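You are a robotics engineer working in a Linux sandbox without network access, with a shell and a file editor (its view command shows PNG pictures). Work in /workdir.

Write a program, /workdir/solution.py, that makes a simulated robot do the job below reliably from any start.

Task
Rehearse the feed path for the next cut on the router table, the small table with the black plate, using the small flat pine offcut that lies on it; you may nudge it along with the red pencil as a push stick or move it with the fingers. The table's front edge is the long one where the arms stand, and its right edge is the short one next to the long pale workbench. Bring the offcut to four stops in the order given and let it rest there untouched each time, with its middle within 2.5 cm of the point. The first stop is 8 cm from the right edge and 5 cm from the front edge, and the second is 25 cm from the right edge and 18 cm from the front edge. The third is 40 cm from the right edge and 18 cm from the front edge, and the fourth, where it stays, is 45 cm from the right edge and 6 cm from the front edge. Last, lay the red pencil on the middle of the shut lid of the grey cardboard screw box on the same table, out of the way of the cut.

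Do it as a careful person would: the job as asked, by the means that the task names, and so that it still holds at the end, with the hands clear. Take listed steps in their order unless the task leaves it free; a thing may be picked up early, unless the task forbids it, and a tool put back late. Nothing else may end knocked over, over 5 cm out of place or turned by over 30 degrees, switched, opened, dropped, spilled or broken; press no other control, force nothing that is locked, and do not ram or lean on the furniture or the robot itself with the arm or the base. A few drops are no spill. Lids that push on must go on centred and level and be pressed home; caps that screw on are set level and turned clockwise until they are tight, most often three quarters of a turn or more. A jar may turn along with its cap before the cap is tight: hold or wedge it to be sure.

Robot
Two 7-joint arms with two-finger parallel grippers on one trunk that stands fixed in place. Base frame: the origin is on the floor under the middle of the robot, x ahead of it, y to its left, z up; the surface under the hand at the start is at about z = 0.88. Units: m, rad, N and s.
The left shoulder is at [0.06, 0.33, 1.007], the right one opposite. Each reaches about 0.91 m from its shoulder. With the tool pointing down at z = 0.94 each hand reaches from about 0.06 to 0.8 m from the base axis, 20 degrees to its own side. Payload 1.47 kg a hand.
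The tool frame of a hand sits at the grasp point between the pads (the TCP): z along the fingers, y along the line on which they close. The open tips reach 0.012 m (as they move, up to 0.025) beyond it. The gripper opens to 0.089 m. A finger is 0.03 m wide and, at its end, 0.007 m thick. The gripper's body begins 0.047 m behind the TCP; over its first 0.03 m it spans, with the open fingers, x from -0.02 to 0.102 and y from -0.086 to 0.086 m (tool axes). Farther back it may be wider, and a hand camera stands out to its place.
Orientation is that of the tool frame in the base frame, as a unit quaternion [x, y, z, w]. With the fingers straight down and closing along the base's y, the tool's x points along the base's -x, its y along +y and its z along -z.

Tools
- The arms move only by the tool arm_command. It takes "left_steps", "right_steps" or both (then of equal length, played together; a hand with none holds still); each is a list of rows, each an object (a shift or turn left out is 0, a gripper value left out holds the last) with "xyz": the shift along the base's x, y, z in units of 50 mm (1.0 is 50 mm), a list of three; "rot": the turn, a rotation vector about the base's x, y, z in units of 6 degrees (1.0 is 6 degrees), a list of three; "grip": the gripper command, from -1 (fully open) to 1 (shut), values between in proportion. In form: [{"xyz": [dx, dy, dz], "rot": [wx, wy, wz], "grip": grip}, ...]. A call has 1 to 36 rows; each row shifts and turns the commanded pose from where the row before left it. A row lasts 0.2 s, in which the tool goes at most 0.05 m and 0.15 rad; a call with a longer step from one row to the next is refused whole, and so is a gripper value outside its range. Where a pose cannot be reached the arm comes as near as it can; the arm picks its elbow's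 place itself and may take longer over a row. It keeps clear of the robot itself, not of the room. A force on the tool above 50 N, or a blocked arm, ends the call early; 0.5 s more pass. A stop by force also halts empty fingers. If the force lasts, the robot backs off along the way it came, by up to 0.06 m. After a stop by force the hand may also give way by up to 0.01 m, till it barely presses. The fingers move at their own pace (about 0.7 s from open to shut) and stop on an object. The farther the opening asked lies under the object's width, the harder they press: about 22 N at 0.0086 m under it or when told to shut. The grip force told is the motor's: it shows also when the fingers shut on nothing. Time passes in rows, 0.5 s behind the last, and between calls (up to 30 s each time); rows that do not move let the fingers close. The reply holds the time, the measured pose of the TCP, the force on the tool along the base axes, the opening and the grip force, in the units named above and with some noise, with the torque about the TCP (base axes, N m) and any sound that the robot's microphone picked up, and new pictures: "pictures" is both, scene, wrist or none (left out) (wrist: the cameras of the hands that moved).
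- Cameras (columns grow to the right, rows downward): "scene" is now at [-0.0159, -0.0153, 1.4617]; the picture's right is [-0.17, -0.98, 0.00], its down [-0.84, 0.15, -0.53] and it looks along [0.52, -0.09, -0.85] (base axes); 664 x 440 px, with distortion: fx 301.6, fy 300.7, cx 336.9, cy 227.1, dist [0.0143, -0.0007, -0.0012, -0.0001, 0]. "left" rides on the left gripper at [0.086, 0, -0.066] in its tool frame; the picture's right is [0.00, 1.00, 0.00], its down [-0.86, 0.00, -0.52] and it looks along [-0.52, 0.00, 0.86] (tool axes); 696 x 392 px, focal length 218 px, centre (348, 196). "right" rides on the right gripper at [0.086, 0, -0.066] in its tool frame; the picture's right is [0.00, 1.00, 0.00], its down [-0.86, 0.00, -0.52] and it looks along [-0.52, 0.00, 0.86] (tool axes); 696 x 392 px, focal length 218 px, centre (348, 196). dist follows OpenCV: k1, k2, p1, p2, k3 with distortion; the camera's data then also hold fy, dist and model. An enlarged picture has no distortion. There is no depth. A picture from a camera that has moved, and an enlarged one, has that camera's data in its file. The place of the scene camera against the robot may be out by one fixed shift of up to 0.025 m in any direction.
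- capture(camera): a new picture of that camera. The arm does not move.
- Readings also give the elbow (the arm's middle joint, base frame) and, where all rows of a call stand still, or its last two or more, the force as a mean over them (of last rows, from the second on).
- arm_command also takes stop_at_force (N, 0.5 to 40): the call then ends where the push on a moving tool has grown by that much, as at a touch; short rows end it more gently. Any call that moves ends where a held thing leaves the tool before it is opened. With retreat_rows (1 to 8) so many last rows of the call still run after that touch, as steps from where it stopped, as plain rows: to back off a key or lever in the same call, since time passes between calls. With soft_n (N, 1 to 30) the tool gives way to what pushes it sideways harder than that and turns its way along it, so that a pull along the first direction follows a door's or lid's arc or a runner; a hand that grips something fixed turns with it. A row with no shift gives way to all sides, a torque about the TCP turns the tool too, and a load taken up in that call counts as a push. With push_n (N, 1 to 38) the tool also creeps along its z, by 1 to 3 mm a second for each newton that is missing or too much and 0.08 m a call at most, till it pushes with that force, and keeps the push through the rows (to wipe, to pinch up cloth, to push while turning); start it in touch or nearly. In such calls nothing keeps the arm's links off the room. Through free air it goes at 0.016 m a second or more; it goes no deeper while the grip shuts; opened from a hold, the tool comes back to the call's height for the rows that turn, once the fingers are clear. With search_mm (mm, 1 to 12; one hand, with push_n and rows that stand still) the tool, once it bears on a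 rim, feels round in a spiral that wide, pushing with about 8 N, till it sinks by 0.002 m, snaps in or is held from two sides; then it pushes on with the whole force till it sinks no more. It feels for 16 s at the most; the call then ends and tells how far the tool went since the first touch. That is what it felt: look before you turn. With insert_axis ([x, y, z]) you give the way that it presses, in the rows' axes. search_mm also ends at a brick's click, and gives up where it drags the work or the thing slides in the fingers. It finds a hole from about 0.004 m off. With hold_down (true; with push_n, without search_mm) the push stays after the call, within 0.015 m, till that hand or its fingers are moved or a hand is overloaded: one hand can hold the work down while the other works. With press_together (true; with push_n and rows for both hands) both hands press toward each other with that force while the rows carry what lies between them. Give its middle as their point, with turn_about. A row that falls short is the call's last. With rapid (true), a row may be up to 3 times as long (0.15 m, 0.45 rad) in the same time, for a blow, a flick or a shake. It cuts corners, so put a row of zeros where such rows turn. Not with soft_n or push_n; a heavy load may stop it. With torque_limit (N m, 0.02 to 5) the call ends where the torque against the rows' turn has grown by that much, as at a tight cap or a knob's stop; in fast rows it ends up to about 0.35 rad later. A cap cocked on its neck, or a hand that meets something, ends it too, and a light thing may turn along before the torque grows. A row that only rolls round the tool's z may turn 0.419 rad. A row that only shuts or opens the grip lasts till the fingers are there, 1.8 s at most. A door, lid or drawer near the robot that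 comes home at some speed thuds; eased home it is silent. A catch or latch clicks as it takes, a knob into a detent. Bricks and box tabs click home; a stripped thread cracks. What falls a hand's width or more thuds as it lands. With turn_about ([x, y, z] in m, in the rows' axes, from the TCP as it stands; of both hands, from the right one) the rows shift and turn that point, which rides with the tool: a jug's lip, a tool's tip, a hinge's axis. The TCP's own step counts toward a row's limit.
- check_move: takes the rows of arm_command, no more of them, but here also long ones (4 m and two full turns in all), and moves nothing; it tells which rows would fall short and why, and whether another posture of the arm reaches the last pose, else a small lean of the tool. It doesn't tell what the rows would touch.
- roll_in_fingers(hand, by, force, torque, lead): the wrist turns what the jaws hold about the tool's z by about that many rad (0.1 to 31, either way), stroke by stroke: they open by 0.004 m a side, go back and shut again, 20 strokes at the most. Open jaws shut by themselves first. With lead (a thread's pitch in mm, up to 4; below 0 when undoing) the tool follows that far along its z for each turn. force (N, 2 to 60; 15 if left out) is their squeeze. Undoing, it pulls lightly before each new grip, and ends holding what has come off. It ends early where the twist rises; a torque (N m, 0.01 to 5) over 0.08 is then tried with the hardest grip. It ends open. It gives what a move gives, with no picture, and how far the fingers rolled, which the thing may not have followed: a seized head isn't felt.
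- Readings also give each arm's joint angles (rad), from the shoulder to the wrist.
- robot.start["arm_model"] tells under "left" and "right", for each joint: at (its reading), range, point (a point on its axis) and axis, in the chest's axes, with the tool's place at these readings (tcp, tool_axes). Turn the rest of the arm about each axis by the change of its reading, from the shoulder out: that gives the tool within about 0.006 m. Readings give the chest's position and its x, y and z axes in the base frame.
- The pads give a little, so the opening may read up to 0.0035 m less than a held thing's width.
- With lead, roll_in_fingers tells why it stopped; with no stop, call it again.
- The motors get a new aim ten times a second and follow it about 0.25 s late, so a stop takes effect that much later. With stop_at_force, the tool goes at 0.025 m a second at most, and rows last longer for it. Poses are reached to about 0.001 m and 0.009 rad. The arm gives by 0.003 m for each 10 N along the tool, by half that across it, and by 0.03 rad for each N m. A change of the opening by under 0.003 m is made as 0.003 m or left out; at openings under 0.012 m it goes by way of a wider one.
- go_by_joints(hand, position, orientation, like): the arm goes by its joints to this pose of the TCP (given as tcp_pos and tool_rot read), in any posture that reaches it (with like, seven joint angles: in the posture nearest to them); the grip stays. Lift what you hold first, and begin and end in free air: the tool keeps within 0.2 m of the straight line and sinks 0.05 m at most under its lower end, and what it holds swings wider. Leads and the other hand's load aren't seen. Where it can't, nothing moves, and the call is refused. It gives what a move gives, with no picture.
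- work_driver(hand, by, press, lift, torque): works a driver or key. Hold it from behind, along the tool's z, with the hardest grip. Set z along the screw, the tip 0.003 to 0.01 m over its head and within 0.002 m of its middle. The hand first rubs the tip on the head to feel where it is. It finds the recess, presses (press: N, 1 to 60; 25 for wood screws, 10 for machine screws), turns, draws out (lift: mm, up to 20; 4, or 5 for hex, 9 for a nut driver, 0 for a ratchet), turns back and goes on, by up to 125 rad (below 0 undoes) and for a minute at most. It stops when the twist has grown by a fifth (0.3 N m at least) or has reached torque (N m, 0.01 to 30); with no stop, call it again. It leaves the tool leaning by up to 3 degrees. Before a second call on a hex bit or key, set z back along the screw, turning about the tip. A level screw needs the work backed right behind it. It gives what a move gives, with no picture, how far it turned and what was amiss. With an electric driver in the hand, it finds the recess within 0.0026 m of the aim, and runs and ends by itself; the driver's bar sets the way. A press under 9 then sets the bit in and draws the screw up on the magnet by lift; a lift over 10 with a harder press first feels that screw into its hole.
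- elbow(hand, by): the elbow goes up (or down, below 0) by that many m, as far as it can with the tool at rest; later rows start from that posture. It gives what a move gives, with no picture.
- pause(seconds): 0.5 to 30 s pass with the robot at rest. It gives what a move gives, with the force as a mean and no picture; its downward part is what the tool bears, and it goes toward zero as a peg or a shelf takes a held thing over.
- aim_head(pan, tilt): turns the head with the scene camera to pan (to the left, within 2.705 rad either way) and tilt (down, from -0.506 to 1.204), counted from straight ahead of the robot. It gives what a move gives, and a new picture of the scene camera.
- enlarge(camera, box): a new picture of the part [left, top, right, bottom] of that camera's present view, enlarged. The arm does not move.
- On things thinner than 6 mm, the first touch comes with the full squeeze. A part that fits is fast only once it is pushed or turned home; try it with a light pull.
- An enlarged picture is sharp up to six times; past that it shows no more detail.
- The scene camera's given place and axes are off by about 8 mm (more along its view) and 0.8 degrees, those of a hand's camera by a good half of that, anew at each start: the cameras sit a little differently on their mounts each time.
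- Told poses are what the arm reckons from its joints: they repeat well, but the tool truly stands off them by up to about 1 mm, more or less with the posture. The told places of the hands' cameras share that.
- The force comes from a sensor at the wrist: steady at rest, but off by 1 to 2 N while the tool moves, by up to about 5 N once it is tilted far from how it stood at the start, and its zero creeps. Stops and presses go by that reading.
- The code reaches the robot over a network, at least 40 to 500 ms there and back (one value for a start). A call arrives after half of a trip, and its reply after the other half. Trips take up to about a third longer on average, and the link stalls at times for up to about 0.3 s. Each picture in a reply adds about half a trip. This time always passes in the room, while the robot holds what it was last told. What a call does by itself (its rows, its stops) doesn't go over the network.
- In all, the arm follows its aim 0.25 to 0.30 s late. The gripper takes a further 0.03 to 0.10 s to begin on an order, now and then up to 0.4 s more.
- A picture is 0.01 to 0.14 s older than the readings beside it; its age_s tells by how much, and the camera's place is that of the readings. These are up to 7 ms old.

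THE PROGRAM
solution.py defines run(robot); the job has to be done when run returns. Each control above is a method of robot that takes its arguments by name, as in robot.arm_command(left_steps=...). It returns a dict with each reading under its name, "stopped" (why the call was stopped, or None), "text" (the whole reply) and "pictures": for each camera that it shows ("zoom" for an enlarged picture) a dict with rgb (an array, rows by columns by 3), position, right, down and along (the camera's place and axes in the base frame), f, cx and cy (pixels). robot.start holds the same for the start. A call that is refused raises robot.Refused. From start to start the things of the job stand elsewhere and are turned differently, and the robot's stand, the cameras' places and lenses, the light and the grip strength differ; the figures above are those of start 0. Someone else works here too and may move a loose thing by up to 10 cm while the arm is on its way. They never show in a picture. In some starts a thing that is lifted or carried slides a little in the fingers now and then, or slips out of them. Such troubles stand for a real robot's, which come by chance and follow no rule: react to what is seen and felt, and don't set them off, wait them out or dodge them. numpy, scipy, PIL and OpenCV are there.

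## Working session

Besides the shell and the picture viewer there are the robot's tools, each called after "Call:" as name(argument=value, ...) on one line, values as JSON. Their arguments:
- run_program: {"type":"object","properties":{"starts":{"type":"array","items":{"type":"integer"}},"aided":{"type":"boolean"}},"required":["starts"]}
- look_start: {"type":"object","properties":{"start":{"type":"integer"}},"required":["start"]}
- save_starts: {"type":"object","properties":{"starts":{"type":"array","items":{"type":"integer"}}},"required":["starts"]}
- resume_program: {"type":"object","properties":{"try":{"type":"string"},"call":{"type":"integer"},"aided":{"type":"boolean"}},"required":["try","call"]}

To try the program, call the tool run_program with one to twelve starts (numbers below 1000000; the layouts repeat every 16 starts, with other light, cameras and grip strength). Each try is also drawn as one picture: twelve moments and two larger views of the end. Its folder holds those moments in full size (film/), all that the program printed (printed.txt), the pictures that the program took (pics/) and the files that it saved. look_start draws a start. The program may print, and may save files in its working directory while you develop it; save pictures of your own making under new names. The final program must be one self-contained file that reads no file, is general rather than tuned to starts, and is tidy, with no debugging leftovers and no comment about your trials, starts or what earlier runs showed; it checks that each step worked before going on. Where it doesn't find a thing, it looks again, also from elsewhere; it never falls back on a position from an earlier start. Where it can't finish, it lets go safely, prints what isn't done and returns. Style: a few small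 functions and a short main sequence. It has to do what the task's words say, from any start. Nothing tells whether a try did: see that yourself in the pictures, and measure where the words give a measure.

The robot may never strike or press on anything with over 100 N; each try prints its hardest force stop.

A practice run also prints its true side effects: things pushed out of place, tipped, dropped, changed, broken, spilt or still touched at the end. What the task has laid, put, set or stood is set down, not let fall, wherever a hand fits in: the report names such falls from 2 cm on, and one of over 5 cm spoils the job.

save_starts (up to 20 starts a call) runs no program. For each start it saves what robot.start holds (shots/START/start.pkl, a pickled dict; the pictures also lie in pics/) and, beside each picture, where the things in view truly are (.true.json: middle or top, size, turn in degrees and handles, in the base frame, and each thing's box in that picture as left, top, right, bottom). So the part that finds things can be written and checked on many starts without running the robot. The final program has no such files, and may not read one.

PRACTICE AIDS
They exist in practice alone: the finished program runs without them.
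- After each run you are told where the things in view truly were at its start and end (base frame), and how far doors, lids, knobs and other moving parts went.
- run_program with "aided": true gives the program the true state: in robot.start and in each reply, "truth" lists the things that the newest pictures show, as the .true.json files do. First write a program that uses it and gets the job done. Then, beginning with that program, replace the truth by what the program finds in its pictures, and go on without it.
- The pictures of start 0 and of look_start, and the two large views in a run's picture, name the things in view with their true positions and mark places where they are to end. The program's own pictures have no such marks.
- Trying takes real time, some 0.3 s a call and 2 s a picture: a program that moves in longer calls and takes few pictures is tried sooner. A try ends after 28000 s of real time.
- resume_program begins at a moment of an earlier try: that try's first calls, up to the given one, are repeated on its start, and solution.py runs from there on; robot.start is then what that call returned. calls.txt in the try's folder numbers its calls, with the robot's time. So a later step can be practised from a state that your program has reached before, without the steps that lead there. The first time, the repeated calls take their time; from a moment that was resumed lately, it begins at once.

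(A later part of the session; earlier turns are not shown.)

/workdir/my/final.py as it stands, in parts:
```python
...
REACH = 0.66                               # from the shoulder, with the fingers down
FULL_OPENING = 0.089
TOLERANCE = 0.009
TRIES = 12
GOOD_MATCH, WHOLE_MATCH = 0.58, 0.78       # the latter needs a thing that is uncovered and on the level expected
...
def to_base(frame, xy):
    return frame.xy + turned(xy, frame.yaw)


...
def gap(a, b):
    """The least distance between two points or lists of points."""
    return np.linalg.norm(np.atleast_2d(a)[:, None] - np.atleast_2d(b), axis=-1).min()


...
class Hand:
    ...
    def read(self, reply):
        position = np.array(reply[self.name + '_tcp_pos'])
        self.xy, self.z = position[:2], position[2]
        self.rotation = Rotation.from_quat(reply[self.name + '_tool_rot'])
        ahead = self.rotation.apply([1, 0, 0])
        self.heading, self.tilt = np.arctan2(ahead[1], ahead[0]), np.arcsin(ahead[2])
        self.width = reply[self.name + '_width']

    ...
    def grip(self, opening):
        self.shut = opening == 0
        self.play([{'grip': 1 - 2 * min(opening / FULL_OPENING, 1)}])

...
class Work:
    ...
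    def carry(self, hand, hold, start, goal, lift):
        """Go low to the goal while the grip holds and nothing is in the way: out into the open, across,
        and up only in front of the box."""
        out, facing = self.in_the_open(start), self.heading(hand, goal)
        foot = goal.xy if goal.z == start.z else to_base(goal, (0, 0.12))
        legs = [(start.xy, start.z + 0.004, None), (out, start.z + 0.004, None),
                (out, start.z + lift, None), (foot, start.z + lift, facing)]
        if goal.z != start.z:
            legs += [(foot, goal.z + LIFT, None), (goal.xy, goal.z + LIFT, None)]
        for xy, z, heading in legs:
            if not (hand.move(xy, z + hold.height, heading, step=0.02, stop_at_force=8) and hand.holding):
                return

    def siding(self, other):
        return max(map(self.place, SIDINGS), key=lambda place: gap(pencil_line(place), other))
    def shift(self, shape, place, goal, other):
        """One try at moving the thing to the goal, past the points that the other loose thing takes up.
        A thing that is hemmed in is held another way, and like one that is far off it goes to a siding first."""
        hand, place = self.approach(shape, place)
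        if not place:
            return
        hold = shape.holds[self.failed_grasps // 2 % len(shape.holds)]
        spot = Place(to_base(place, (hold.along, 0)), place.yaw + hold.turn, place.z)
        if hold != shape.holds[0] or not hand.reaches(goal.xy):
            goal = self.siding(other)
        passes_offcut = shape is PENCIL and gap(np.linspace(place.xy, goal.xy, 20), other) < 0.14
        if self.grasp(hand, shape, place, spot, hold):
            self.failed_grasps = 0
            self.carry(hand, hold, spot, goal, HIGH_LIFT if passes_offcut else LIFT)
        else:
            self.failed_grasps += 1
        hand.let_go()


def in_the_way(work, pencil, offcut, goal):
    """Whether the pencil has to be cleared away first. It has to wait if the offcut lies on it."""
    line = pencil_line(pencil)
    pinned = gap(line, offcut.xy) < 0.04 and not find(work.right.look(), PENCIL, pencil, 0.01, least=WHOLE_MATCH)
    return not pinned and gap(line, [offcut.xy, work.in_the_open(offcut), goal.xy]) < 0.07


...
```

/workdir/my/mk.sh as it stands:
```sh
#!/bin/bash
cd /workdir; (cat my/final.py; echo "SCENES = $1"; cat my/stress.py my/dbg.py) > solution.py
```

Call:
run_program(starts=[1032,1033,1034,1035,1036,1037,1038,1039])

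```text
start 1032: the program ran to its end; ended at 312 s after 153 calls; force stops 0; side effects: none; picture: runs/030_start1032/film.png
truly, at the start (base frame, m): pine scrap middle [0.46, 0.137, 0.889], turned 5.0 degrees; router table front edge top [0.25, 0.05, 0.88], turned -90.0 degrees; black insert plate top [0.4, 0.05, 0.88], turned -90.0 degrees; router table top top [0.4, 0.05, 0.88], turned -90.0 degrees; pencil middle [0.477, -0.018, 0.884], turned -88.0 degrees; screw box lid middle [0.601, -0.239, 0.945], turned to -0.0 degrees (shut 0.0, open 150.0); cream driver bit middle [0.557, 0.183, 0.909], turned to -0.0 degrees (shut 0.0, open 360.0); screw box middle [0.592, -0.238, 0.912], turned -96.0 degrees; cream driver trigger middle [0.61, 0.235, 0.911], slid to -0.0 (shut 0.0, open 0.008); impact driver middle [0.633, 0.248, 0.915], turned -85.0 degrees; five amp hour battery middle [0.616, 0.36, 0.917], turned -85.0 degrees
truly, at the end (base frame, m): pine scrap middle [0.263, 0.15, 0.889], turned 90.0 degrees; router table front edge top [0.25, 0.05, 0.88], turned -90.0 degrees; black insert plate top [0.4, 0.05, 0.88], turned -90.0 degrees; router table top top [0.4, 0.05, 0.88], turned -90.0 degrees; pencil middle [0.602, -0.234, 0.95], turned -96.0 degrees; screw box lid middle [0.601, -0.239, 0.945], turned to -0.0 degrees (shut 0.0, open 150.0); thick pine board middle [0.39, -0.61, 0.897], turned -87.0 degrees; five amp hour battery middle [0.616, 0.36, 0.917], turned -85.0 degrees; grey rag middle [0.617, -0.567, 0.908], its own corners [[0.582, -0.505, 0.885], [0.681, -0.577, 0.887], [0.522, -0.68, 0.915], [0.654, -0.543, 0.944]], 20% lying open; screw box middle [0.592, -0.238, 0.912], turned -96.0 degrees; cream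 driver trigger middle [0.61, 0.235, 0.911], slid to -0.0 (shut 0.0, open 0.008); cream driver bit middle [0.557, 0.183, 0.909], turned to -0.0 degrees (shut 0.0, open 360.0); trim router middle [0.637, -0.75, 1.024], turned 180.0 degrees; router switch middle [0.599, -0.75, 0.964], slid to -0.0 (shut 0.0, open 0.009); impact driver middle [0.633, 0.248, 0.915], turned -85.0 degrees; track stop middle [0.543, -0.74, 0.899], turned -81.0 degrees
truly, parts that move: screw box lid turns from 0 (shut) to 150 (open) degrees: -0 at the start, -0 to -0 on the way, -0 at the end; cream driver bit turns from 0 (shut) to 360 (open) degrees: -0 at the start, -0 to -0 on the way, -0 at the end; cream driver trigger slides from 0 (shut) to 8 (open) mm: -0 at the start, -0 to -0 on the way, -0 at the end; router speed dial turns from 0 (shut) to 240 (open) degrees: 120 at the start, 120 to 120 on the way, 120 at the end; router switch slides from 0 (shut) to 9 (open) mm: -0 at the start, -0 to -0 on the way, -0 at the end; left side plate screw slides from 0 (shut) to 8 (open) mm: -0 at the start, -0 to -0 on the way, -0 at the end; back left middle plate screw slides from 0 (shut) to 8 (open) mm: -0 at the start, -0 to -0 on the way, -0 at the end; back left corner plate screw slides from 0 (shut) to 8 (open) mm: 3 at the start, 3 to 3 on the way, 3 at the end
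stop 1: 8.3 cm from the right edge, 4.9 cm from the front edge
stop 2: 25.2 cm from the right edge, 17.7 cm from the front edge
stop 3: 40.1 cm from the right edge, 17.8 cm from the front edge
stop 4: 45.0 cm from the right edge, 5.8 cm from the front edge

start 1033: the program ran to its end; ended at 372 s after 174 calls; force stops 0; side effects: none; picture: runs/030_start1033/film.png
truly, at the start (base frame, m): pine scrap middle [0.403, -0.083, 0.889], turned -90.0 degrees; router table front edge top [0.3, 0.05, 0.88], turned -90.0 degrees; black insert plate top [0.45, 0.05, 0.88], turned -90.0 degrees; router table top top [0.45, 0.05, 0.88], turned -90.0 degrees; pencil middle [0.339, -0.221, 0.884], turned -19.0 degrees; screw box lid middle [0.651, -0.239, 0.945], turned to -0.0 degrees (shut 0.0, open 150.0); screw box middle [0.642, -0.238, 0.912], turned -96.0 degrees; cream driver bit middle [0.607, 0.183, 0.909], turned to -0.0 degrees (shut 0.0, open 360.0); thick pine board middle [0.44, -0.61, 0.897], turned -87.0 degrees; cream driver trigger middle [0.66, 0.235, 0.911], slid to -0.0 (shut 0.0, open 0.008); impact driver middle [0.683, 0.248, 0.915], turned -85.0 degrees
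truly, at the end (base frame, m): pine scrap middle [0.315, 0.149, 0.889], turned -90.0 degrees; router table front edge top [0.3, 0.05, 0.88], turned -90.0 degrees; black insert plate top [0.45, 0.05, 0.88], turned -90.0 degrees; router table top top [0.45, 0.05, 0.88], turned -90.0 degrees; pencil middle [0.65, -0.243, 0.95], turned 84.0 degrees; screw box lid middle [0.651, -0.239, 0.945], turned to -0.0 degrees (shut 0.0, open 150.0); thick pine board middle [0.44, -0.61, 0.897], turned -87.0 degrees; five amp hour battery middle [0.666, 0.36, 0.917], turned -85.0 degrees; grey rag middle [0.667, -0.567, 0.908], its own corners [[0.632, -0.505, 0.885], [0.731, -0.577, 0.887], [0.572, -0.68, 0.915], [0.704, -0.543, 0.944]], 20% lying open
truly, parts that move: screw box lid turns from 0 (shut) to 150 (open) degrees: -0 at the start, -0 to -0 on the way, -0 at the end; cream driver bit turns from 0 (shut) to 360 (open) degrees: -0 at the start, -0 to -0 on the way, -0 at the end; cream driver trigger slides from 0 (shut) to 8 (open) mm: -0 at the start, -0 to -0 on the way, -0 at the end; right side plate screw slides from 0 (shut) to 8 (open) mm: -0 at the start, -0 to -0 on the way, -0 at the end; front right middle plate screw slides from 0 (shut) to 8 (open) mm: -0 at the start, -0 to -0 on the way, -0 at the end; front left middle plate screw slides from 0 (shut) to 8 (open) mm: -0 at the start, -0 to -0 on the way, -0 at the end; back right corner plate screw slides from 0 (shut) to 8 (open) mm: -0 at the start, -0 to -0 on the way, -0 at the end; back right middle plate screw slides from 0 (shut) to 8 (open) mm: -0 at the start, -0 to -0 on the way, -0 at the end
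stop 1: 8.0 cm from the right edge, 4.9 cm from the front edge
stop 2: 25.3 cm from the right edge, 18.1 cm from the front edge
stop 3: 40.2 cm from the right edge, 18.1 cm from the front edge
stop 4: 45.2 cm from the right edge, 6.0 cm from the front edge

start 1034: the program ran to its end; ended at 366 s after 161 calls; force stops 0; side effects: none; picture: runs/030_start1034/film.png
truly, at the start (base frame, m): pine scrap middle [0.506, 0.12, 0.889], turned 88.0 degrees; router table front edge top [0.25, 0.05, 0.88], turned -90.0 degrees; black insert plate top [0.4, 0.05, 0.88], turned -90.0 degrees; router table top top [0.4, 0.05, 0.88], turned -90.0 degrees; pencil middle [0.31, -0.197, 0.884], turned -53.0 degrees; screw box lid middle [0.601, -0.239, 0.945], turned to -0.0 degrees (shut 0.0, open 150.0); front left middle plate screw middle [0.338, 0.099, 0.873], slid to -0.0 (shut 0.0, open 0.008); front right corner plate screw middle [0.337, -0.093, 0.873], slid to -0.0 (shut 0.0, open 0.008); front left corner plate screw middle [0.338, 0.195, 0.873], slid to -0.0 (shut 0.0, open 0.008); front right middle plate screw middle [0.337, 0.003, 0.873], slid to -0.0 (shut 0.0, open 0.008); cream driver bit middle [0.557, 0.183, 0.909], turned to -0.0 degrees (shut 0.0, open 360.0); screw box middle [0.592, -0.238, 0.912], turned -96.0 degrees; cream driver trigger middle [0.61, 0.235, 0.911], slid to -0.0 (shut 0.0, open 0.008); cream driver direction switch middle [0.631, 0.224, 0.907], slid to -0.004 (shut -0.004, open 0.004); impact driver middle [0.633, 0.248, 0.915], turned -85.0 degrees; five amp hour battery middle [0.616, 0.36, 0.917], turned -85.0 degrees
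truly, at the end (base frame, m): pine scrap middle [0.266, 0.149, 0.889], turned 90.0 degrees; router table front edge top [0.25, 0.05, 0.88], turned -90.0 degrees; black insert plate top [0.4, 0.05, 0.88], turned -90.0 degrees; router table top top [0.4, 0.05, 0.88], turned -90.0 degrees; pencil middle [0.601, -0.243, 0.95], turned 84.0 degrees; screw box lid middle [0.601, -0.239, 0.945], turned to -0.0 degrees (shut 0.0, open 150.0); thick pine board middle [0.39, -0.61, 0.897], turned -87.0 degrees; five amp hour battery middle [0.616, 0.36, 0.917], turned -85.0 degrees; grey rag middle [0.617, -0.567, 0.908], its own corners [[0.582, -0.505, 0.885], [0.681, -0.577, 0.887], [0.522, -0.68, 0.915], [0.654, -0.543, 0.944]], 20% lying open; front left corner plate screw middle [0.338, 0.195, 0.873], slid to -0.0 (shut 0.0, open 0.008); screw box middle [0.592, -0.238, 0.912], turned -96.0 degrees; cream driver trigger middle [0.61, 0.235, 0.911], slid to -0.0 (shut 0.0, open 0.008); cream driver bit middle [0.557, 0.183, 0.909], turned to -0.0 degrees (shut 0.0, open 360.0); router speed dial middle [0.636, -0.71, 0.97], turned to 120.0 degrees (shut 0.0, open 240.0); trim router middle [0.637, -0.75, 1.024], turned 180.0 degrees; impact driver middle [0.633, 0.248, 0.915], turned -85.0 degrees
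truly, parts that move: screw box lid turns from 0 (shut) to 150 (open) degrees: -0 at the start, -0 to -0 on the way, -0 at the end; front left middle plate screw slides from 0 (shut) to 8 (open) mm: -0 at the start, -0 to -0 on the way, -0 at the end; front right corner plate screw slides from 0 (shut) to 8 (open) mm: -0 at the start, -0 to -0 on the way, -0 at the end; front left corner plate screw slides from 0 (shut) to 8 (open) mm: -0 at the start, -0 to -0 on the way, -0 at the end; front right middle plate screw slides from 0 (shut) to 8 (open) mm: -0 at the start, -0 to -0 on the way, -0 at the end; cream driver bit turns from 0 (shut) to 360 (open) degrees: -0 at the start, -0 to -0 on the way, -0 at the end; cream driver trigger slides from 0 (shut) to 8 (open) mm: -0 at the start, -0 to -0 on the way, -0 at the end; cream driver direction switch slides from -4 (shut) to 4 (open) mm: -4 at the start, -4 to -4 on the way, -4 at the end
stop 1: 8.0 cm from the right edge, 5.2 cm from the front edge
stop 2: 25.0 cm from the right edge, 18.2 cm from the front edge
stop 3: 40.2 cm from the right edge, 18.0 cm from the front edge
stop 4: 45.2 cm from the right edge, 6.0 cm from the front edge

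start 1035: the program ran to its end; ended at 419 s after 174 calls; force stops 0; side effects: none; picture: runs/030_start1035/film.png
truly, at the start (base frame, m): pine scrap middle [0.328, 0.011, 0.889], turned -93.0 degrees; router table front edge top [0.3, 0.05, 0.88], turned -90.0 degrees; black insert plate top [0.45, 0.05, 0.88], turned -90.0 degrees; router table top top [0.45, 0.05, 0.88], turned -90.0 degrees; pencil middle [0.351, -0.186, 0.884], turned 100.0 degrees; screw box lid middle [0.651, -0.239, 0.945], turned to -0.0 degrees (shut 0.0, open 150.0); front right corner plate screw middle [0.387, -0.093, 0.873], slid to -0.0 (shut 0.0, open 0.008); cream driver bit middle [0.607, 0.183, 0.909], turned to -0.0 degrees (shut 0.0, open 360.0); cream driver trigger middle [0.66, 0.235, 0.911], slid to -0.0 (shut 0.0, open 0.008); screw box middle [0.642, -0.238, 0.912], turned -96.0 degrees; impact driver middle [0.683, 0.248, 0.915], turned -85.0 degrees
truly, at the end (base frame, m): pine scrap middle [0.313, 0.148, 0.889], turned -90.0 degrees; router table front edge top [0.3, 0.05, 0.88], turned -90.0 degrees; black insert plate top [0.45, 0.05, 0.88], turned -90.0 degrees; router table top top [0.45, 0.05, 0.88], turned -90.0 degrees; pencil middle [0.651, -0.244, 0.95], turned 84.0 degrees; screw box lid middle [0.651, -0.239, 0.945], turned to -0.0 degrees (shut 0.0, open 150.0); thick pine board middle [0.44, -0.61, 0.897], turned -87.0 degrees; five amp hour battery middle [0.666, 0.36, 0.917], turned -85.0 degrees; grey rag middle [0.667, -0.567, 0.908], its own corners [[0.632, -0.505, 0.885], [0.731, -0.577, 0.887], [0.572, -0.68, 0.915], [0.704, -0.543, 0.944]], 20% lying open
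truly, parts that move: screw box lid turns from 0 (shut) to 150 (open) degrees: -0 at the start, -0 to -0 on the way, -0 at the end; front right corner plate screw slides from 0 (shut) to 8 (open) mm: -0 at the start, -0 to -0 on the way, -0 at the end; cream driver bit turns from 0 (shut) to 360 (open) degrees: -0 at the start, -0 to -0 on the way, -0 at the end; cream driver trigger slides from 0 (shut) to 8 (open) mm: -0 at the start, -0 to -0 on the way, -0 at the end; right side plate screw slides from 0 (shut) to 8 (open) mm: -0 at the start, -0 to -0 on the way, -0 at the end; back right corner plate screw slides from 0 (shut) to 8 (open) mm: -0 at the start, -0 to -0 on the way, -0 at the end; front right middle plate screw slides from 0 (shut) to 8 (open) mm: -0 at the start, -0 to -0 on the way, -0 at the end; front left middle plate screw slides from 0 (shut) to 8 (open) mm: -0 at the start, -0 to -0 on the way, -0 at the end
stop 1: 7.8 cm from the right edge, 4.8 cm from the front edge
stop 2: 25.0 cm from the right edge, 18.1 cm from the front edge
stop 3: 40.1 cm from the right edge, 17.9 cm from the front edge
stop 4: 45.1 cm from the right edge, 5.7 cm from the front edge

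start 1036: the program ran to its end; ended at 544 s after 306 calls; force stops 0; side effects: none; picture: runs/030_start1036/film.png
truly, at the start (base frame, m): pine scrap middle [0.545, 0.178, 0.889], turned 7.0 degrees; router table front edge top [0.3, 0.05, 0.88], turned -90.0 degrees; black insert plate top [0.45, 0.05, 0.88], turned -90.0 degrees; router table top top [0.45, 0.05, 0.88], turned -90.0 degrees; pencil middle [0.437, -0.202, 0.884], turned -171.0 degrees; screw box lid middle [0.651, -0.239, 0.945], turned to -0.0 degrees (shut 0.0, open 150.0); cream driver bit middle [0.607, 0.183, 0.909], turned to -0.0 degrees (shut 0.0, open 360.0); screw box middle [0.642, -0.238, 0.912], turned -96.0 degrees; cream driver trigger middle [0.66, 0.235, 0.911], slid to -0.0 (shut 0.0, open 0.008); impact driver middle [0.683, 0.248, 0.915], turned -85.0 degrees
truly, at the end (base frame, m): pine scrap middle [0.314, 0.148, 0.889], turned 91.0 degrees; router table front edge top [0.3, 0.05, 0.88], turned -90.0 degrees; black insert plate top [0.45, 0.05, 0.88], turned -90.0 degrees; router table top top [0.45, 0.05, 0.88], turned -90.0 degrees; pencil middle [0.651, -0.232, 0.949], turned -96.0 degrees; screw box lid middle [0.651, -0.239, 0.945], turned to -0.0 degrees (shut 0.0, open 150.0); thick pine board middle [0.44, -0.61, 0.897], turned -87.0 degrees; five amp hour battery middle [0.666, 0.36, 0.917], turned -85.0 degrees; left side plate screw middle [0.499, 0.194, 0.873], slid to -0.0 (shut 0.0, open 0.008); grey rag middle [0.667, -0.567, 0.908], its own corners [[0.632, -0.505, 0.885], [0.731, -0.577, 0.887], [0.572, -0.68, 0.915], [0.704, -0.543, 0.944]], 20% lying open
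truly, parts that move: screw box lid turns from 0 (shut) to 150 (open) degrees: -0 at the start, -0 to -0 on the way, -0 at the end; cream driver bit turns from 0 (shut) to 360 (open) degrees: -0 at the start, -0 to -0 on the way, -0 at the end; cream driver trigger slides from 0 (shut) to 8 (open) mm: -0 at the start, -0 to -0 on the way, -0 at the end; right side plate screw slides from 0 (shut) to 8 (open) mm: -0 at the start, -0 to -0 on the way, -0 at the end; front right corner plate screw slides from 0 (shut) to 8 (open) mm: -0 at the start, -0 to -0 on the way, -0 at the end; back right corner plate screw slides from 0 (shut) to 8 (open) mm: -0 at the start, -0 to -0 on the way, -0 at the end; front right middle plate screw slides from 0 (shut) to 8 (open) mm: -0 at the start, -0 to -0 on the way, -0 at the end; cream driver direction switch slides from -4 (shut) to 4 (open) mm: -4 at the start, -4 to -4 on the way, -4 at the end
stop 1: 7.8 cm from the right edge, 4.9 cm from the front edge
stop 2: 25.2 cm from the right edge, 17.8 cm from the front edge
stop 3: 40.1 cm from the right edge, 18.0 cm from the front edge
stop 4: 45.1 cm from the right edge, 5.8 cm from the front edge

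start 1037: the program ran to its end; ended at 518 s after 244 calls; force stops 0; side effects: none; picture: runs/030_start1037/film.png
truly, at the start (base frame, m): pine scrap middle [0.468, 0.084, 0.889], turned -173.0 degrees; router table front edge top [0.35, 0.05, 0.88], turned -90.0 degrees; black insert plate top [0.5, 0.05, 0.88], turned -90.0 degrees; router table top top [0.5, 0.05, 0.88], turned -90.0 degrees; pencil middle [0.423, -0.204, 0.884], turned 70.0 degrees; screw box lid middle [0.701, -0.239, 0.945], turned to -0.0 degrees (shut 0.0, open 150.0); cream driver bit middle [0.657, 0.183, 0.909], turned to -0.0 degrees (shut 0.0, open 360.0); screw box middle [0.692, -0.238, 0.912], turned -96.0 degrees; cream driver trigger middle [0.71, 0.235, 0.911], slid to -0.0 (shut 0.0, open 0.008); impact driver middle [0.733, 0.247, 0.915], turned -85.0 degrees
truly, at the end (base frame, m): pine scrap middle [0.365, 0.149, 0.889], turned -90.0 degrees; router table front edge top [0.35, 0.05, 0.88], turned -90.0 degrees; black insert plate top [0.5, 0.05, 0.88], turned -90.0 degrees; router table top top [0.5, 0.05, 0.88], turned -90.0 degrees; pencil middle [0.7, -0.243, 0.95], turned 84.0 degrees; screw box lid middle [0.701, -0.239, 0.945], turned to -0.0 degrees (shut 0.0, open 150.0); thick pine board middle [0.49, -0.61, 0.897], turned -87.0 degrees
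truly, parts that move: screw box lid turns from 0 (shut) to 150 (open) degrees: -0 at the start, -0 to -0 on the way, -0 at the end; cream driver bit turns from 0 (shut) to 360 (open) degrees: -0 at the start, -0 to -0 on the way, -0 at the end; cream driver trigger slides from 0 (shut) to 8 (open) mm: -0 at the start, -0 to -0 on the way, -0 at the end; front right corner plate screw slides from 0 (shut) to 8 (open) mm: -0 at the start, -0 to -0 on the way, -0 at the end; front right middle plate screw slides from 0 (shut) to 8 (open) mm: -0 at the start, -0 to -0 on the way, -0 at the end; front left corner plate screw slides from 0 (shut) to 8 (open) mm: -0 at the start, -0 to -0 on the way, -0 at the end; left side plate screw slides from 0 (shut) to 8 (open) mm: -0 at the start, -0 to -0 on the way, -0 at the end; right side plate screw slides from 0 (shut) to 8 (open) mm: -0 at the start, -0 to -0 on the way, -0 at the end
stop 1: 8.1 cm from the right edge, 5.1 cm from the front edge
stop 2: 25.1 cm from the right edge, 18.1 cm from the front edge
stop 3: 40.2 cm from the right edge, 18.0 cm from the front edge
stop 4: 45.1 cm from the right edge, 6.0 cm from the front edge

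start 1038: the program ran to its end; ended at 326 s after 161 calls; force stops 0; side effects: none; picture: runs/030_start1038/film.png
truly, at the start (base frame, m): pine scrap middle [0.498, -0.124, 0.889], turned -87.0 degrees; router table front edge top [0.25, 0.0, 0.88], turned -90.0 degrees; black insert plate top [0.4, 0.0, 0.88], turned -90.0 degrees; router table top top [0.4, 0.0, 0.88], turned -90.0 degrees; pencil middle [0.375, -0.324, 0.884], turned 169.0 degrees; screw box lid middle [0.601, -0.289, 0.945], turned to -0.0 degrees (shut 0.0, open 150.0); front left middle plate screw middle [0.338, 0.049, 0.873], slid to -0.0 (shut 0.0, open 0.008); front right middle plate screw middle [0.337, -0.047, 0.873], slid to -0.0 (shut 0.0, open 0.008); front left corner plate screw middle [0.338, 0.145, 0.873], slid to -0.0 (shut 0.0, open 0.008); cream driver bit middle [0.557, 0.133, 0.909], turned to -0.0 degrees (shut 0.0, open 360.0); front right corner plate screw middle [0.337, -0.143, 0.873], slid to -0.0 (shut 0.0, open 0.008); cream driver trigger middle [0.61, 0.185, 0.911], slid to -0.0 (shut 0.0, open 0.008); impact driver middle [0.633, 0.198, 0.915], turned -85.0 degrees; screw box middle [0.592, -0.288, 0.912], turned -96.0 degrees; five amp hour battery middle [0.616, 0.31, 0.917], turned -85.0 degrees; thick pine board middle [0.39, -0.66, 0.897], turned -87.0 degrees
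truly, at the end (base frame, m): pine scrap middle [0.264, 0.1, 0.889], turned -90.0 degrees; router table front edge top [0.25, 0.0, 0.88], turned -90.0 degrees; black insert plate top [0.4, 0.0, 0.88], turned -90.0 degrees; router table top top [0.4, 0.0, 0.88], turned -90.0 degrees; pencil middle [0.599, -0.283, 0.95], turned -96.0 degrees; screw box lid middle [0.601, -0.289, 0.945], turned to -0.0 degrees (shut 0.0, open 150.0); thick pine board middle [0.39, -0.66, 0.897], turned -87.0 degrees; five amp hour battery middle [0.616, 0.31, 0.917], turned -85.0 degrees; screw box middle [0.592, -0.288, 0.912], turned -96.0 degrees; grey rag middle [0.617, -0.617, 0.908], its own corners [[0.582, -0.555, 0.885], [0.681, -0.627, 0.887], [0.522, -0.73, 0.915], [0.654, -0.593, 0.944]], 20% lying open; front left corner plate screw middle [0.338, 0.145, 0.873], slid to -0.0 (shut 0.0, open 0.008); front right corner plate screw middle [0.337, -0.143, 0.873], slid to -0.0 (shut 0.0, open 0.008)
truly, parts that move: screw box lid turns from 0 (shut) to 150 (open) degrees: -0 at the start, -0 to -0 on the way, -0 at the end; front left middle plate screw slides from 0 (shut) to 8 (open) mm: -0 at the start, -0 to -0 on the way, -0 at the end; front right middle plate screw slides from 0 (shut) to 8 (open) mm: -0 at the start, -0 to -0 on the way, -0 at the end; front left corner plate screw slides from 0 (shut) to 8 (open) mm: -0 at the start, -0 to -0 on the way, -0 at the end; cream driver bit turns from 0 (shut) to 360 (open) degrees: -0 at the start, -0 to -0 on the way, -0 at the end; front right corner plate screw slides from 0 (shut) to 8 (open) mm: -0 at the start, -0 to -0 on the way, -0 at the end; cream driver trigger slides from 0 (shut) to 8 (open) mm: -0 at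 the start, -0 to -0 on the way, -0 at the end; right side plate screw slides from 0 (shut) to 8 (open) mm: -0 at the start, -0 to -0 on the way, -0 at the end
stop 1: 8.1 cm from the right edge, 4.9 cm from the front edge
stop 2: 25.3 cm from the right edge, 18.0 cm from the front edge
stop 3: 40.4 cm from the right edge, 18.1 cm from the front edge
stop 4: 45.3 cm from the right edge, 5.9 cm from the front edge

start 1039: the program ran to its end; ended at 340 s after 175 calls; force stops 0; side effects: none; picture: runs/030_start1039/film.png
truly, at the start (base frame, m): pine scrap middle [0.492, -0.07, 0.889], turned 83.0 degrees; router table front edge top [0.25, 0.05, 0.88], turned -90.0 degrees; black insert plate top [0.4, 0.05, 0.88], turned -90.0 degrees; router table top top [0.4, 0.05, 0.88], turned -90.0 degrees; pencil middle [0.305, -0.08, 0.884], turned -92.0 degrees; screw box lid middle [0.601, -0.239, 0.945], turned to -0.0 degrees (shut 0.0, open 150.0); front left middle plate screw middle [0.338, 0.099, 0.873], slid to -0.0 (shut 0.0, open 0.008); front left corner plate screw middle [0.338, 0.195, 0.873], slid to -0.0 (shut 0.0, open 0.008); front right middle plate screw middle [0.337, 0.003, 0.873], slid to -0.0 (shut 0.0, open 0.008); cream driver bit middle [0.557, 0.183, 0.909], turned to -0.0 degrees (shut 0.0, open 360.0); front right corner plate screw middle [0.337, -0.093, 0.873], slid to -0.0 (shut 0.0, open 0.008); screw box middle [0.592, -0.238, 0.912], turned -96.0 degrees; cream driver trigger middle [0.61, 0.235, 0.911], slid to -0.0 (shut 0.0, open 0.008); cream driver direction switch middle [0.631, 0.224, 0.907], slid to -0.004 (shut -0.004, open 0.004); impact driver middle [0.633, 0.248, 0.915], turned -85.0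 degrees; five amp hour battery middle [0.616, 0.36, 0.917], turned -85.0 degrees
truly, at the end (base frame, m): pine scrap middle [0.265, 0.147, 0.889], turned 90.0 degrees; router table front edge top [0.25, 0.05, 0.88], turned -90.0 degrees; black insert plate top [0.4, 0.05, 0.88], turned -90.0 degrees; router table top top [0.4, 0.05, 0.88], turned -90.0 degrees; pencil middle [0.603, -0.234, 0.949], turned -96.0 degrees; screw box lid middle [0.601, -0.239, 0.945], turned to -0.0 degrees (shut 0.0, open 150.0); thick pine board middle [0.39, -0.61, 0.897], turned -87.0 degrees; five amp hour battery middle [0.616, 0.36, 0.917], turned -85.0 degrees; grey rag middle [0.617, -0.567, 0.908], its own corners [[0.582, -0.505, 0.885], [0.681, -0.577, 0.887], [0.522, -0.68, 0.915], [0.654, -0.543, 0.944]], 20% lying open; front left corner plate screw middle [0.338, 0.195, 0.873], slid to -0.0 (shut 0.0, open 0.008); screw box middle [0.592, -0.238, 0.912], turned -96.0 degrees; cream driver trigger middle [0.61, 0.235, 0.911], slid to -0.0 (shut 0.0, open 0.008); cream driver bit middle [0.557, 0.183, 0.909], turned to -0.0 degrees (shut 0.0, open 360.0); router speed dial middle [0.636, -0.71, 0.97], turned to 120.0 degrees (shut 0.0, open 240.0); trim router middle [0.637, -0.75, 1.024], turned 180.0 degrees; impact driver middle [0.633, 0.248, 0.915], turned -85.0 degrees
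truly, parts that move: screw box lid turns from 0 (shut) to 150 (open) degrees: -0 at the start, -0 to -0 on the way, -0 at the end; front left middle plate screw slides from 0 (shut) to 8 (open) mm: -0 at the start, -0 to -0 on the way, -0 at the end; front left corner plate screw slides from 0 (shut) to 8 (open) mm: -0 at the start, -0 to -0 on the way, -0 at the end; front right middle plate screw slides from 0 (shut) to 8 (open) mm: -0 at the start, -0 to -0 on the way, -0 at the end; cream driver bit turns from 0 (shut) to 360 (open) degrees: -0 at the start, -0 to -0 on the way, -0 at the end; front right corner plate screw slides from 0 (shut) to 8 (open) mm: -0 at the start, -0 to -0 on the way, -0 at the end; cream driver trigger slides from 0 (shut) to 8 (open) mm: -0 at the start, -0 to -0 on the way, -0 at the end; cream driver direction switch slides from -4 (shut) to 4 (open) mm: -4 at the start, -4 to -4 on the way, -4 at the end
stop 1: 7.9 cm from the right edge, 5.1 cm from the front edge
stop 2: 25.0 cm from the right edge, 18.1 cm from the front edge
stop 3: 39.9 cm from the right edge, 17.9 cm from the front edge
stop 4: 45.0 cm from the right edge, 5.9 cm from the front edge
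```

```bash
cd /workdir && cat > my/rounds.py <<'EOF'
"""List the grasp rounds of an unaided try from calls.txt and the pictures' camera data."""
import sys,glob,json,numpy as np
for d in sys.argv[1:]:
    calls=[l.split() for l in open(d+'/calls.txt')]
    pics=sorted(f for f in glob.glob(d+'/pics/*.json') if 'scene' not in f and '/000_' not in f)
    caps=[i for i,c in enumerate(calls) if c[3]=='capture']
    print(d,len(caps),len(pics))
    for k,(i,f) in enumerate(zip(caps,pics)):
        j=json.load(open(f)); p=np.array(j['position']); al=np.array(j['along'])
        if p[2]>1.02 and not 1.058<p[2]<1.075: continue
        h=-al[:2]/np.linalg.norm(al[:2]); tcp=p[:2]-0.086*h
        nxt=caps[k+1] if k+1<len(caps) else len(calls)
        ts=[float(c[1]) for c in calls[i:nxt]]
        print('  ',f.split('/')[-1][:-5],'t=%.0f'%ts[0],np.round(tcp,3),'n=%d'%(len(ts)-1),' '.join('%.1f'%x for x in np.diff(ts)))
EOF
python3 my/rounds.py runs/030_start1036 runs/030_start1037 runs/030_start1032
```

```text
runs/030_start1036 72 72
   025_right t=42 [ 0.431 -0.206] n=10 2.6 1.2 0.8 0.8 1.1 2.0 0.8 1.0 1.4 1.8
   048_right t=68 [ 0.414 -0.183] n=12 2.6 1.0 0.8 0.8 1.1 7.5 3.3 1.2 0.8 1.0 1.2 3.4
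   083_left t=118 [0.545 0.179] n=14 2.4 1.8 0.8 3.4 1.1 11.8 1.7 1.0 0.8 1.0 1.2 1.0 2.8 2.6
   111_right t=165 [ 0.315 -0.042] n=5 2.2 0.8 1.0 1.2 3.4
   127_right t=187 [ 0.314 -0.042] n=5 2.2 0.8 1.0 1.2 3.4
   143_right t=208 [ 0.315 -0.104] n=5 2.2 0.9 1.0 1.4 3.4
   159_right t=230 [ 0.315 -0.104] n=5 2.2 0.8 1.0 1.2 3.4
   175_right t=252 [0.315 0.02 ] n=12 2.6 1.2 0.8 0.8 1.5 9.3 4.3 1.0 0.8 1.0 1.2 3.4
   198_right t=292 [ 0.362 -0.066] n=12 2.5 1.7 0.8 0.8 1.2 7.3 3.2 1.2 0.8 1.0 1.0 3.4
   224_right t=334 [ 0.305 -0.226] n=12 2.4 1.7 0.8 0.8 1.1 9.2 3.4 1.2 0.9 1.0 1.0 3.4
   250_right t=377 [ 0.434 -0.053] n=10 2.3 1.8 0.8 0.8 1.1 1.9 1.0 1.0 1.4 3.4
   271_right t=405 [ 0.436 -0.036] n=12 2.5 1.7 0.8 0.8 1.1 5.9 3.3 1.2 0.8 1.0 1.0 3.4
   297_right t=446 [0.435 0.097] n=12 2.4 1.7 0.8 0.9 1.1 5.8 3.4 1.4 0.8 1.0 1.1 3.4
   328_right t=502 [ 0.523 -0.106] n=14 2.6 1.2 0.8 2.5 1.1 6.0 3.3 5.4 3.1 1.0 1.6 1.7 1.2 0.8
runs/030_start1037 54 54
   025_right t=50 [ 0.426 -0.197] n=12 3.1 1.5 1.1 1.2 1.4 9.6 3.8 1.5 1.2 1.3 1.9 3.7
   052_right t=97 [0.469 0.085] n=12 2.9 2.0 1.1 1.1 1.5 2.6 2.0 1.3 1.1 1.3 1.7 2.1
   078_right t=133 [0.457 0.05 ] n=12 2.8 2.1 1.1 1.1 1.4 12.5 3.9 1.5 1.3 1.3 1.3 3.8
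   107_right t=189 [ 0.358 -0.218] n=12 2.8 2.0 1.3 1.1 1.4 3.7 2.1 1.5 1.2 1.3 1.8 3.7
   132_right t=228 [ 0.384 -0.172] n=12 2.9 2.2 1.1 1.1 1.4 7.2 4.0 1.3 1.1 1.3 1.7 3.7
   159_right t=279 [ 0.486 -0.052] n=12 2.8 2.0 1.1 1.1 1.4 3.8 1.9 1.5 1.5 1.3 1.5 3.7
   182_right t=318 [0.499 0.015] n=12 2.8 2.1 1.1 1.1 1.4 4.3 2.9 1.3 1.1 1.3 1.3 3.8
   209_right t=364 [0.487 0.099] n=12 2.8 2.4 1.1 1.2 1.4 6.1 3.6 1.5 1.1 1.3 1.3 3.7
   241_right t=429 [ 0.576 -0.041] n=10 3.1 1.6 1.0 2.9 1.4 5.1 1.1 1.3 2.0 1.6
   262_right t=469 [ 0.554 -0.132] n=14 3.0 1.5 1.1 2.0 1.4 5.2 3.5 5.7 3.6 1.5 1.9 1.4 2.3 1.1
runs/030_start1032 37 37
   025_right t=44 [0.456 0.14 ] n=12 2.5 1.8 0.9 2.0 1.2 16.7 3.4 1.3 0.8 1.1 1.0 3.5
   056_right t=99 [ 0.25  -0.217] n=4 1.2 1.1 1.1 3.4
   071_right t=120 [ 0.281 -0.257] n=12 2.5 1.8 0.9 0.9 1.2 9.9 3.3 1.3 0.9 1.0 1.1 3.5
   100_right t=166 [ 0.379 -0.049] n=12 2.4 1.8 0.9 0.8 1.4 6.6 2.9 1.0 1.0 1.1 1.1 3.5
   128_right t=209 [0.381 0.099] n=12 2.5 1.8 0.9 0.9 1.2 5.8 2.5 1.3 0.9 1.0 1.1 3.5
   161_right t=266 [ 0.474 -0.022] n=14 2.6 1.3 0.9 2.7 1.2 9.0 3.3 5.5 3.2 1.3 0.9 1.0 1.5 0.9
```

View /workdir/runs/030_start1036/film.png

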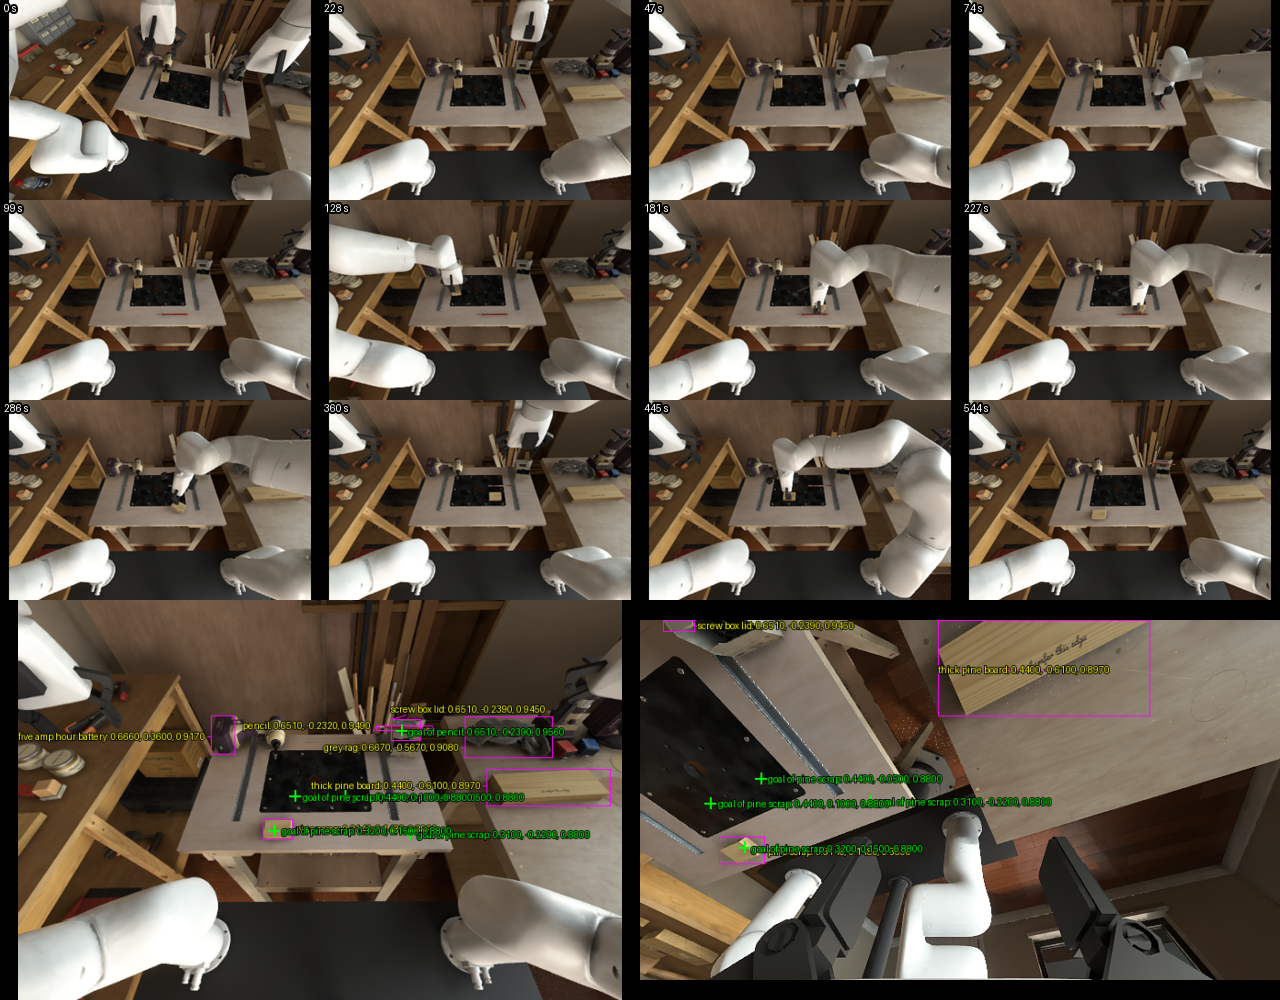

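```bash
cd /workdir && awk '$2>95 && $2<118' runs/030_start1037/calls.txt | tr '\n' ';'; cat > solution.py <<'EOF'
def run(robot):
    def tell(s):
        T = [t for t in s.get('truth') or [] if t['name'] == 'pine scrap']
        print(s['stopped'], {k: s[k] for k in ('t', 'right_tcp_pos', 'right_wrist_force', 'right_width', 'right_grip_force')}, T and {k: T[0][k] for k in ('centre', 'tilt', 'yaw')})
    tell(robot.start)
    tell(robot.arm_command(right_steps=[{}], pictures='wrist'))
    tell(robot.arm_command(right_steps=[{'grip': 1}], pictures='wrist'))
EOF
```

```text
39 96.3 s arm_command;40 96.7 s capture;41 99.6 s arm_command;42 101.6 s arm_command;43 102.7 s arm_command;44 103.8 s arm_command;45 105.3 s arm_command;46 107.9 s arm_command;47 109.9 s arm_command;48 111.2 s arm_command;49 112.3 s arm_command;50 113.6 s arm_command;51 115.3 s arm_command;52 117.4 s arm_command;53 117.8 s capture;
```

Call:
resume_program(try="030_start1037", call=46, aided=true)

```text
start 1037: the program ran to its end; ended at 111 s after 2 calls; force stops 0; side effects: none; picture: runs/031_start1037/film.png
truly, at the start (base frame, m): pine scrap middle [0.468, 0.084, 0.889], turned -173.0 degrees; router table front edge top [0.35, 0.05, 0.88], turned -90.0 degrees; black insert plate top [0.5, 0.05, 0.88], turned -90.0 degrees; router table top top [0.5, 0.05, 0.88], turned -90.0 degrees; pencil middle [0.423, -0.204, 0.884], turned 70.0 degrees; screw box lid middle [0.701, -0.239, 0.945], turned to -0.0 degrees (shut 0.0, open 150.0); cream driver bit middle [0.657, 0.183, 0.909], turned to -0.0 degrees (shut 0.0, open 360.0); screw box middle [0.692, -0.238, 0.912], turned -96.0 degrees; cream driver trigger middle [0.71, 0.235, 0.911], slid to -0.0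 (shut 0.0, open 0.008); impact driver middle [0.733, 0.247, 0.915], turned -85.0 degrees
truly, at the end (base frame, m): pine scrap middle [0.456, 0.049, 0.889], turned -160.0 degrees; router table front edge top [0.35, 0.05, 0.88], turned -90.0 degrees; black insert plate top [0.5, 0.05, 0.88], turned -90.0 degrees; router table top top [0.5, 0.05, 0.88], turned -90.0 degrees; pencil middle [0.576, -0.047, 0.884], turned 90.0 degrees; screw box lid middle [0.701, -0.239, 0.945], turned to -0.0 degrees (shut 0.0, open 150.0); front right middle plate screw middle [0.437, 0.003, 0.873], slid to -0.0 (shut 0.0, open 0.008); front left middle plate screw middle [0.438, 0.099, 0.873], slid to 0.0 (shut 0.0, open 0.008); front right corner plate screw middle [0.437, -0.093, 0.873], slid to -0.0 (shut 0.0, open 0.008); front left corner plate screw middle [0.438, 0.195, 0.873], slid to -0.0 (shut 0.0, open 0.008); right side plate screw middle [0.55, -0.093, 0.873], slid to -0.0 (shut 0.0, open 0.008); cream driver bit middle [0.657, 0.183, 0.909], turned to -0.0 degrees (shut 0.0, open 360.0); cream driver trigger middle [0.71, 0.235, 0.911], slid to -0.0 (shut 0.0, open 0.008); impact driver middle [0.733, 0.247, 0.915], turned -85.0 degrees; screw box middle [0.692, -0.238, 0.912], turned -96.0 degrees; five amp hour battery middle [0.716, 0.36, 0.917], turned -85.0 degrees
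truly, parts that move: screw box lid turns from 0 (shut) to 150 (open) degrees: -0 at the start, -0 to -0 on the way, -0 at the end; cream driver bit turns from 0 (shut) to 360 (open) degrees: -0 at the start, -0 to -0 on the way, -0 at the end; cream driver trigger slides from 0 (shut) to 8 (open) mm: -0 at the start, -0 to -0 on the way, -0 at the end; front right middle plate screw slides from 0 (shut) to 8 (open) mm: -0 at the start, -0 to -0 on the way, -0 at the end; front left middle plate screw slides from 0 (shut) to 8 (open) mm: 0 at the start, 0 to 0 on the way, 0 at the end; front right corner plate screw slides from 0 (shut) to 8 (open) mm: -0 at the start, -0 to -0 on the way, -0 at the end; front left corner plate screw slides from 0 (shut) to 8 (open) mm: -0 at the start, -0 to -0 on the way, -0 at the end; right side plate screw slides from 0 (shut) to 8 (open) mm: -0 at the start, -0 to -0 on the way, -0 at the end
stopped in row 3 (right hand): the held thing left the tool; the commanded pose is now the measured one {'t': 107.9, 'right_tcp_pos': [0.4514, 0.041, 0.9259], 'right_wrist_force': [0.0, -0.1, -0.1], 'right_width': 0.0092, 'right_grip_force': 3.1} {'centre': [0.456, 0.049, 0.889], 'tilt': 0, 'yaw': -160.0}
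None {'t': 109.0, 'right_tcp_pos': [0.4516, 0.0412, 0.9263], 'right_wrist_force': [-0.2, -0.2, 0.0], 'right_width': 0.0, 'right_grip_force': 14.3} {'centre': [0.456, 0.049, 0.889], 'tilt': 0, 'yaw': -160.0}
None {'t': 110.3, 'right_tcp_pos': [0.4516, 0.0412, 0.9263], 'right_wrist_force': [-0.1, -0.2, -0.1], 'right_width': 0.0, 'right_grip_force': 13.7} {'centre': [0.456, 0.049, 0.889], 'tilt': 0, 'yaw': -160.0}
```

```bash
cd /workdir && cp my/final.py my/final_v5.py && python3 - <<'EOF'
s=open('my/final.py').read()
def rep(a,b):
    global s
    assert s.count(a)==1,(a,s.count(a))
    s=s.replace(a,b)
rep("TRIES = 12","TRIES = 20")
rep("""stop_at_force=8) and hand.holding):
                return
""","""stop_at_force=8) and hand.holding):
                hand.grip(0)  # the opening tells whether the thing is lost only once the fingers are at rest
                return
""")
rep("""        hold = shape.holds[self.failed_grasps // 2 % len(shape.holds)]
""","""        roomy_first = sorted(shape.holds, key=lambda hold: gap(to_base(place, (hold.along, 0)), other) < ELBOW_ROOM)
        hold = roomy_first[self.failed_grasps // 2 % len(shape.holds)]
""".replace('ELBOW_ROOM','CLEARANCE'))
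rep("""FULL_OPENING = 0.089
""","""CLEARANCE = 0.07                           # room for the fingers between the pencil and the offcut's middle
FULL_OPENING = 0.089
""")
rep("goal.xy]) < 0.07","goal.xy]) < CLEARANCE")
open('my/final.py','w').write(s)
EOF
diff my/final_v5.py my/final.py; awk 'length>120' my/final.py
my/mk.sh "[('feed',0),('pencil_at',(0.06,0.3,1.57)),('offcut_on',(0.0,0.042,0.0)),('feed',2),('offcut_on',(0.03,0.05,0.6)),('feed',1),('pencil_on',(0.01,0.004,1.2)),('feed',3),('offcut_on',(0.0,0.0,1.5)),('feed',3),('stow',0)]"
```

```text
19a20
> CLEARANCE = 0.07                           # room for the fingers between the pencil and the offcut's middle
22c23
< TRIES = 12
---
> TRIES = 20
412a414
>                 hand.grip(0)  # the opening tells whether the thing is lost only once the fingers are at rest
424c426,427
<         hold = shape.holds[self.failed_grasps // 2 % len(shape.holds)]
---
>         roomy_first = sorted(shape.holds, key=lambda hold: gap(to_base(place, (hold.along, 0)), other) < CLEARANCE)
>         hold = roomy_first[self.failed_grasps // 2 % len(shape.holds)]
441c444
<     return not pinned and gap(line, [offcut.xy, work.in_the_open(offcut), goal.xy]) < 0.07
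---
>     return not pinned and gap(line, [offcut.xy, work.in_the_open(offcut), goal.xy]) < CLEARANCE
```

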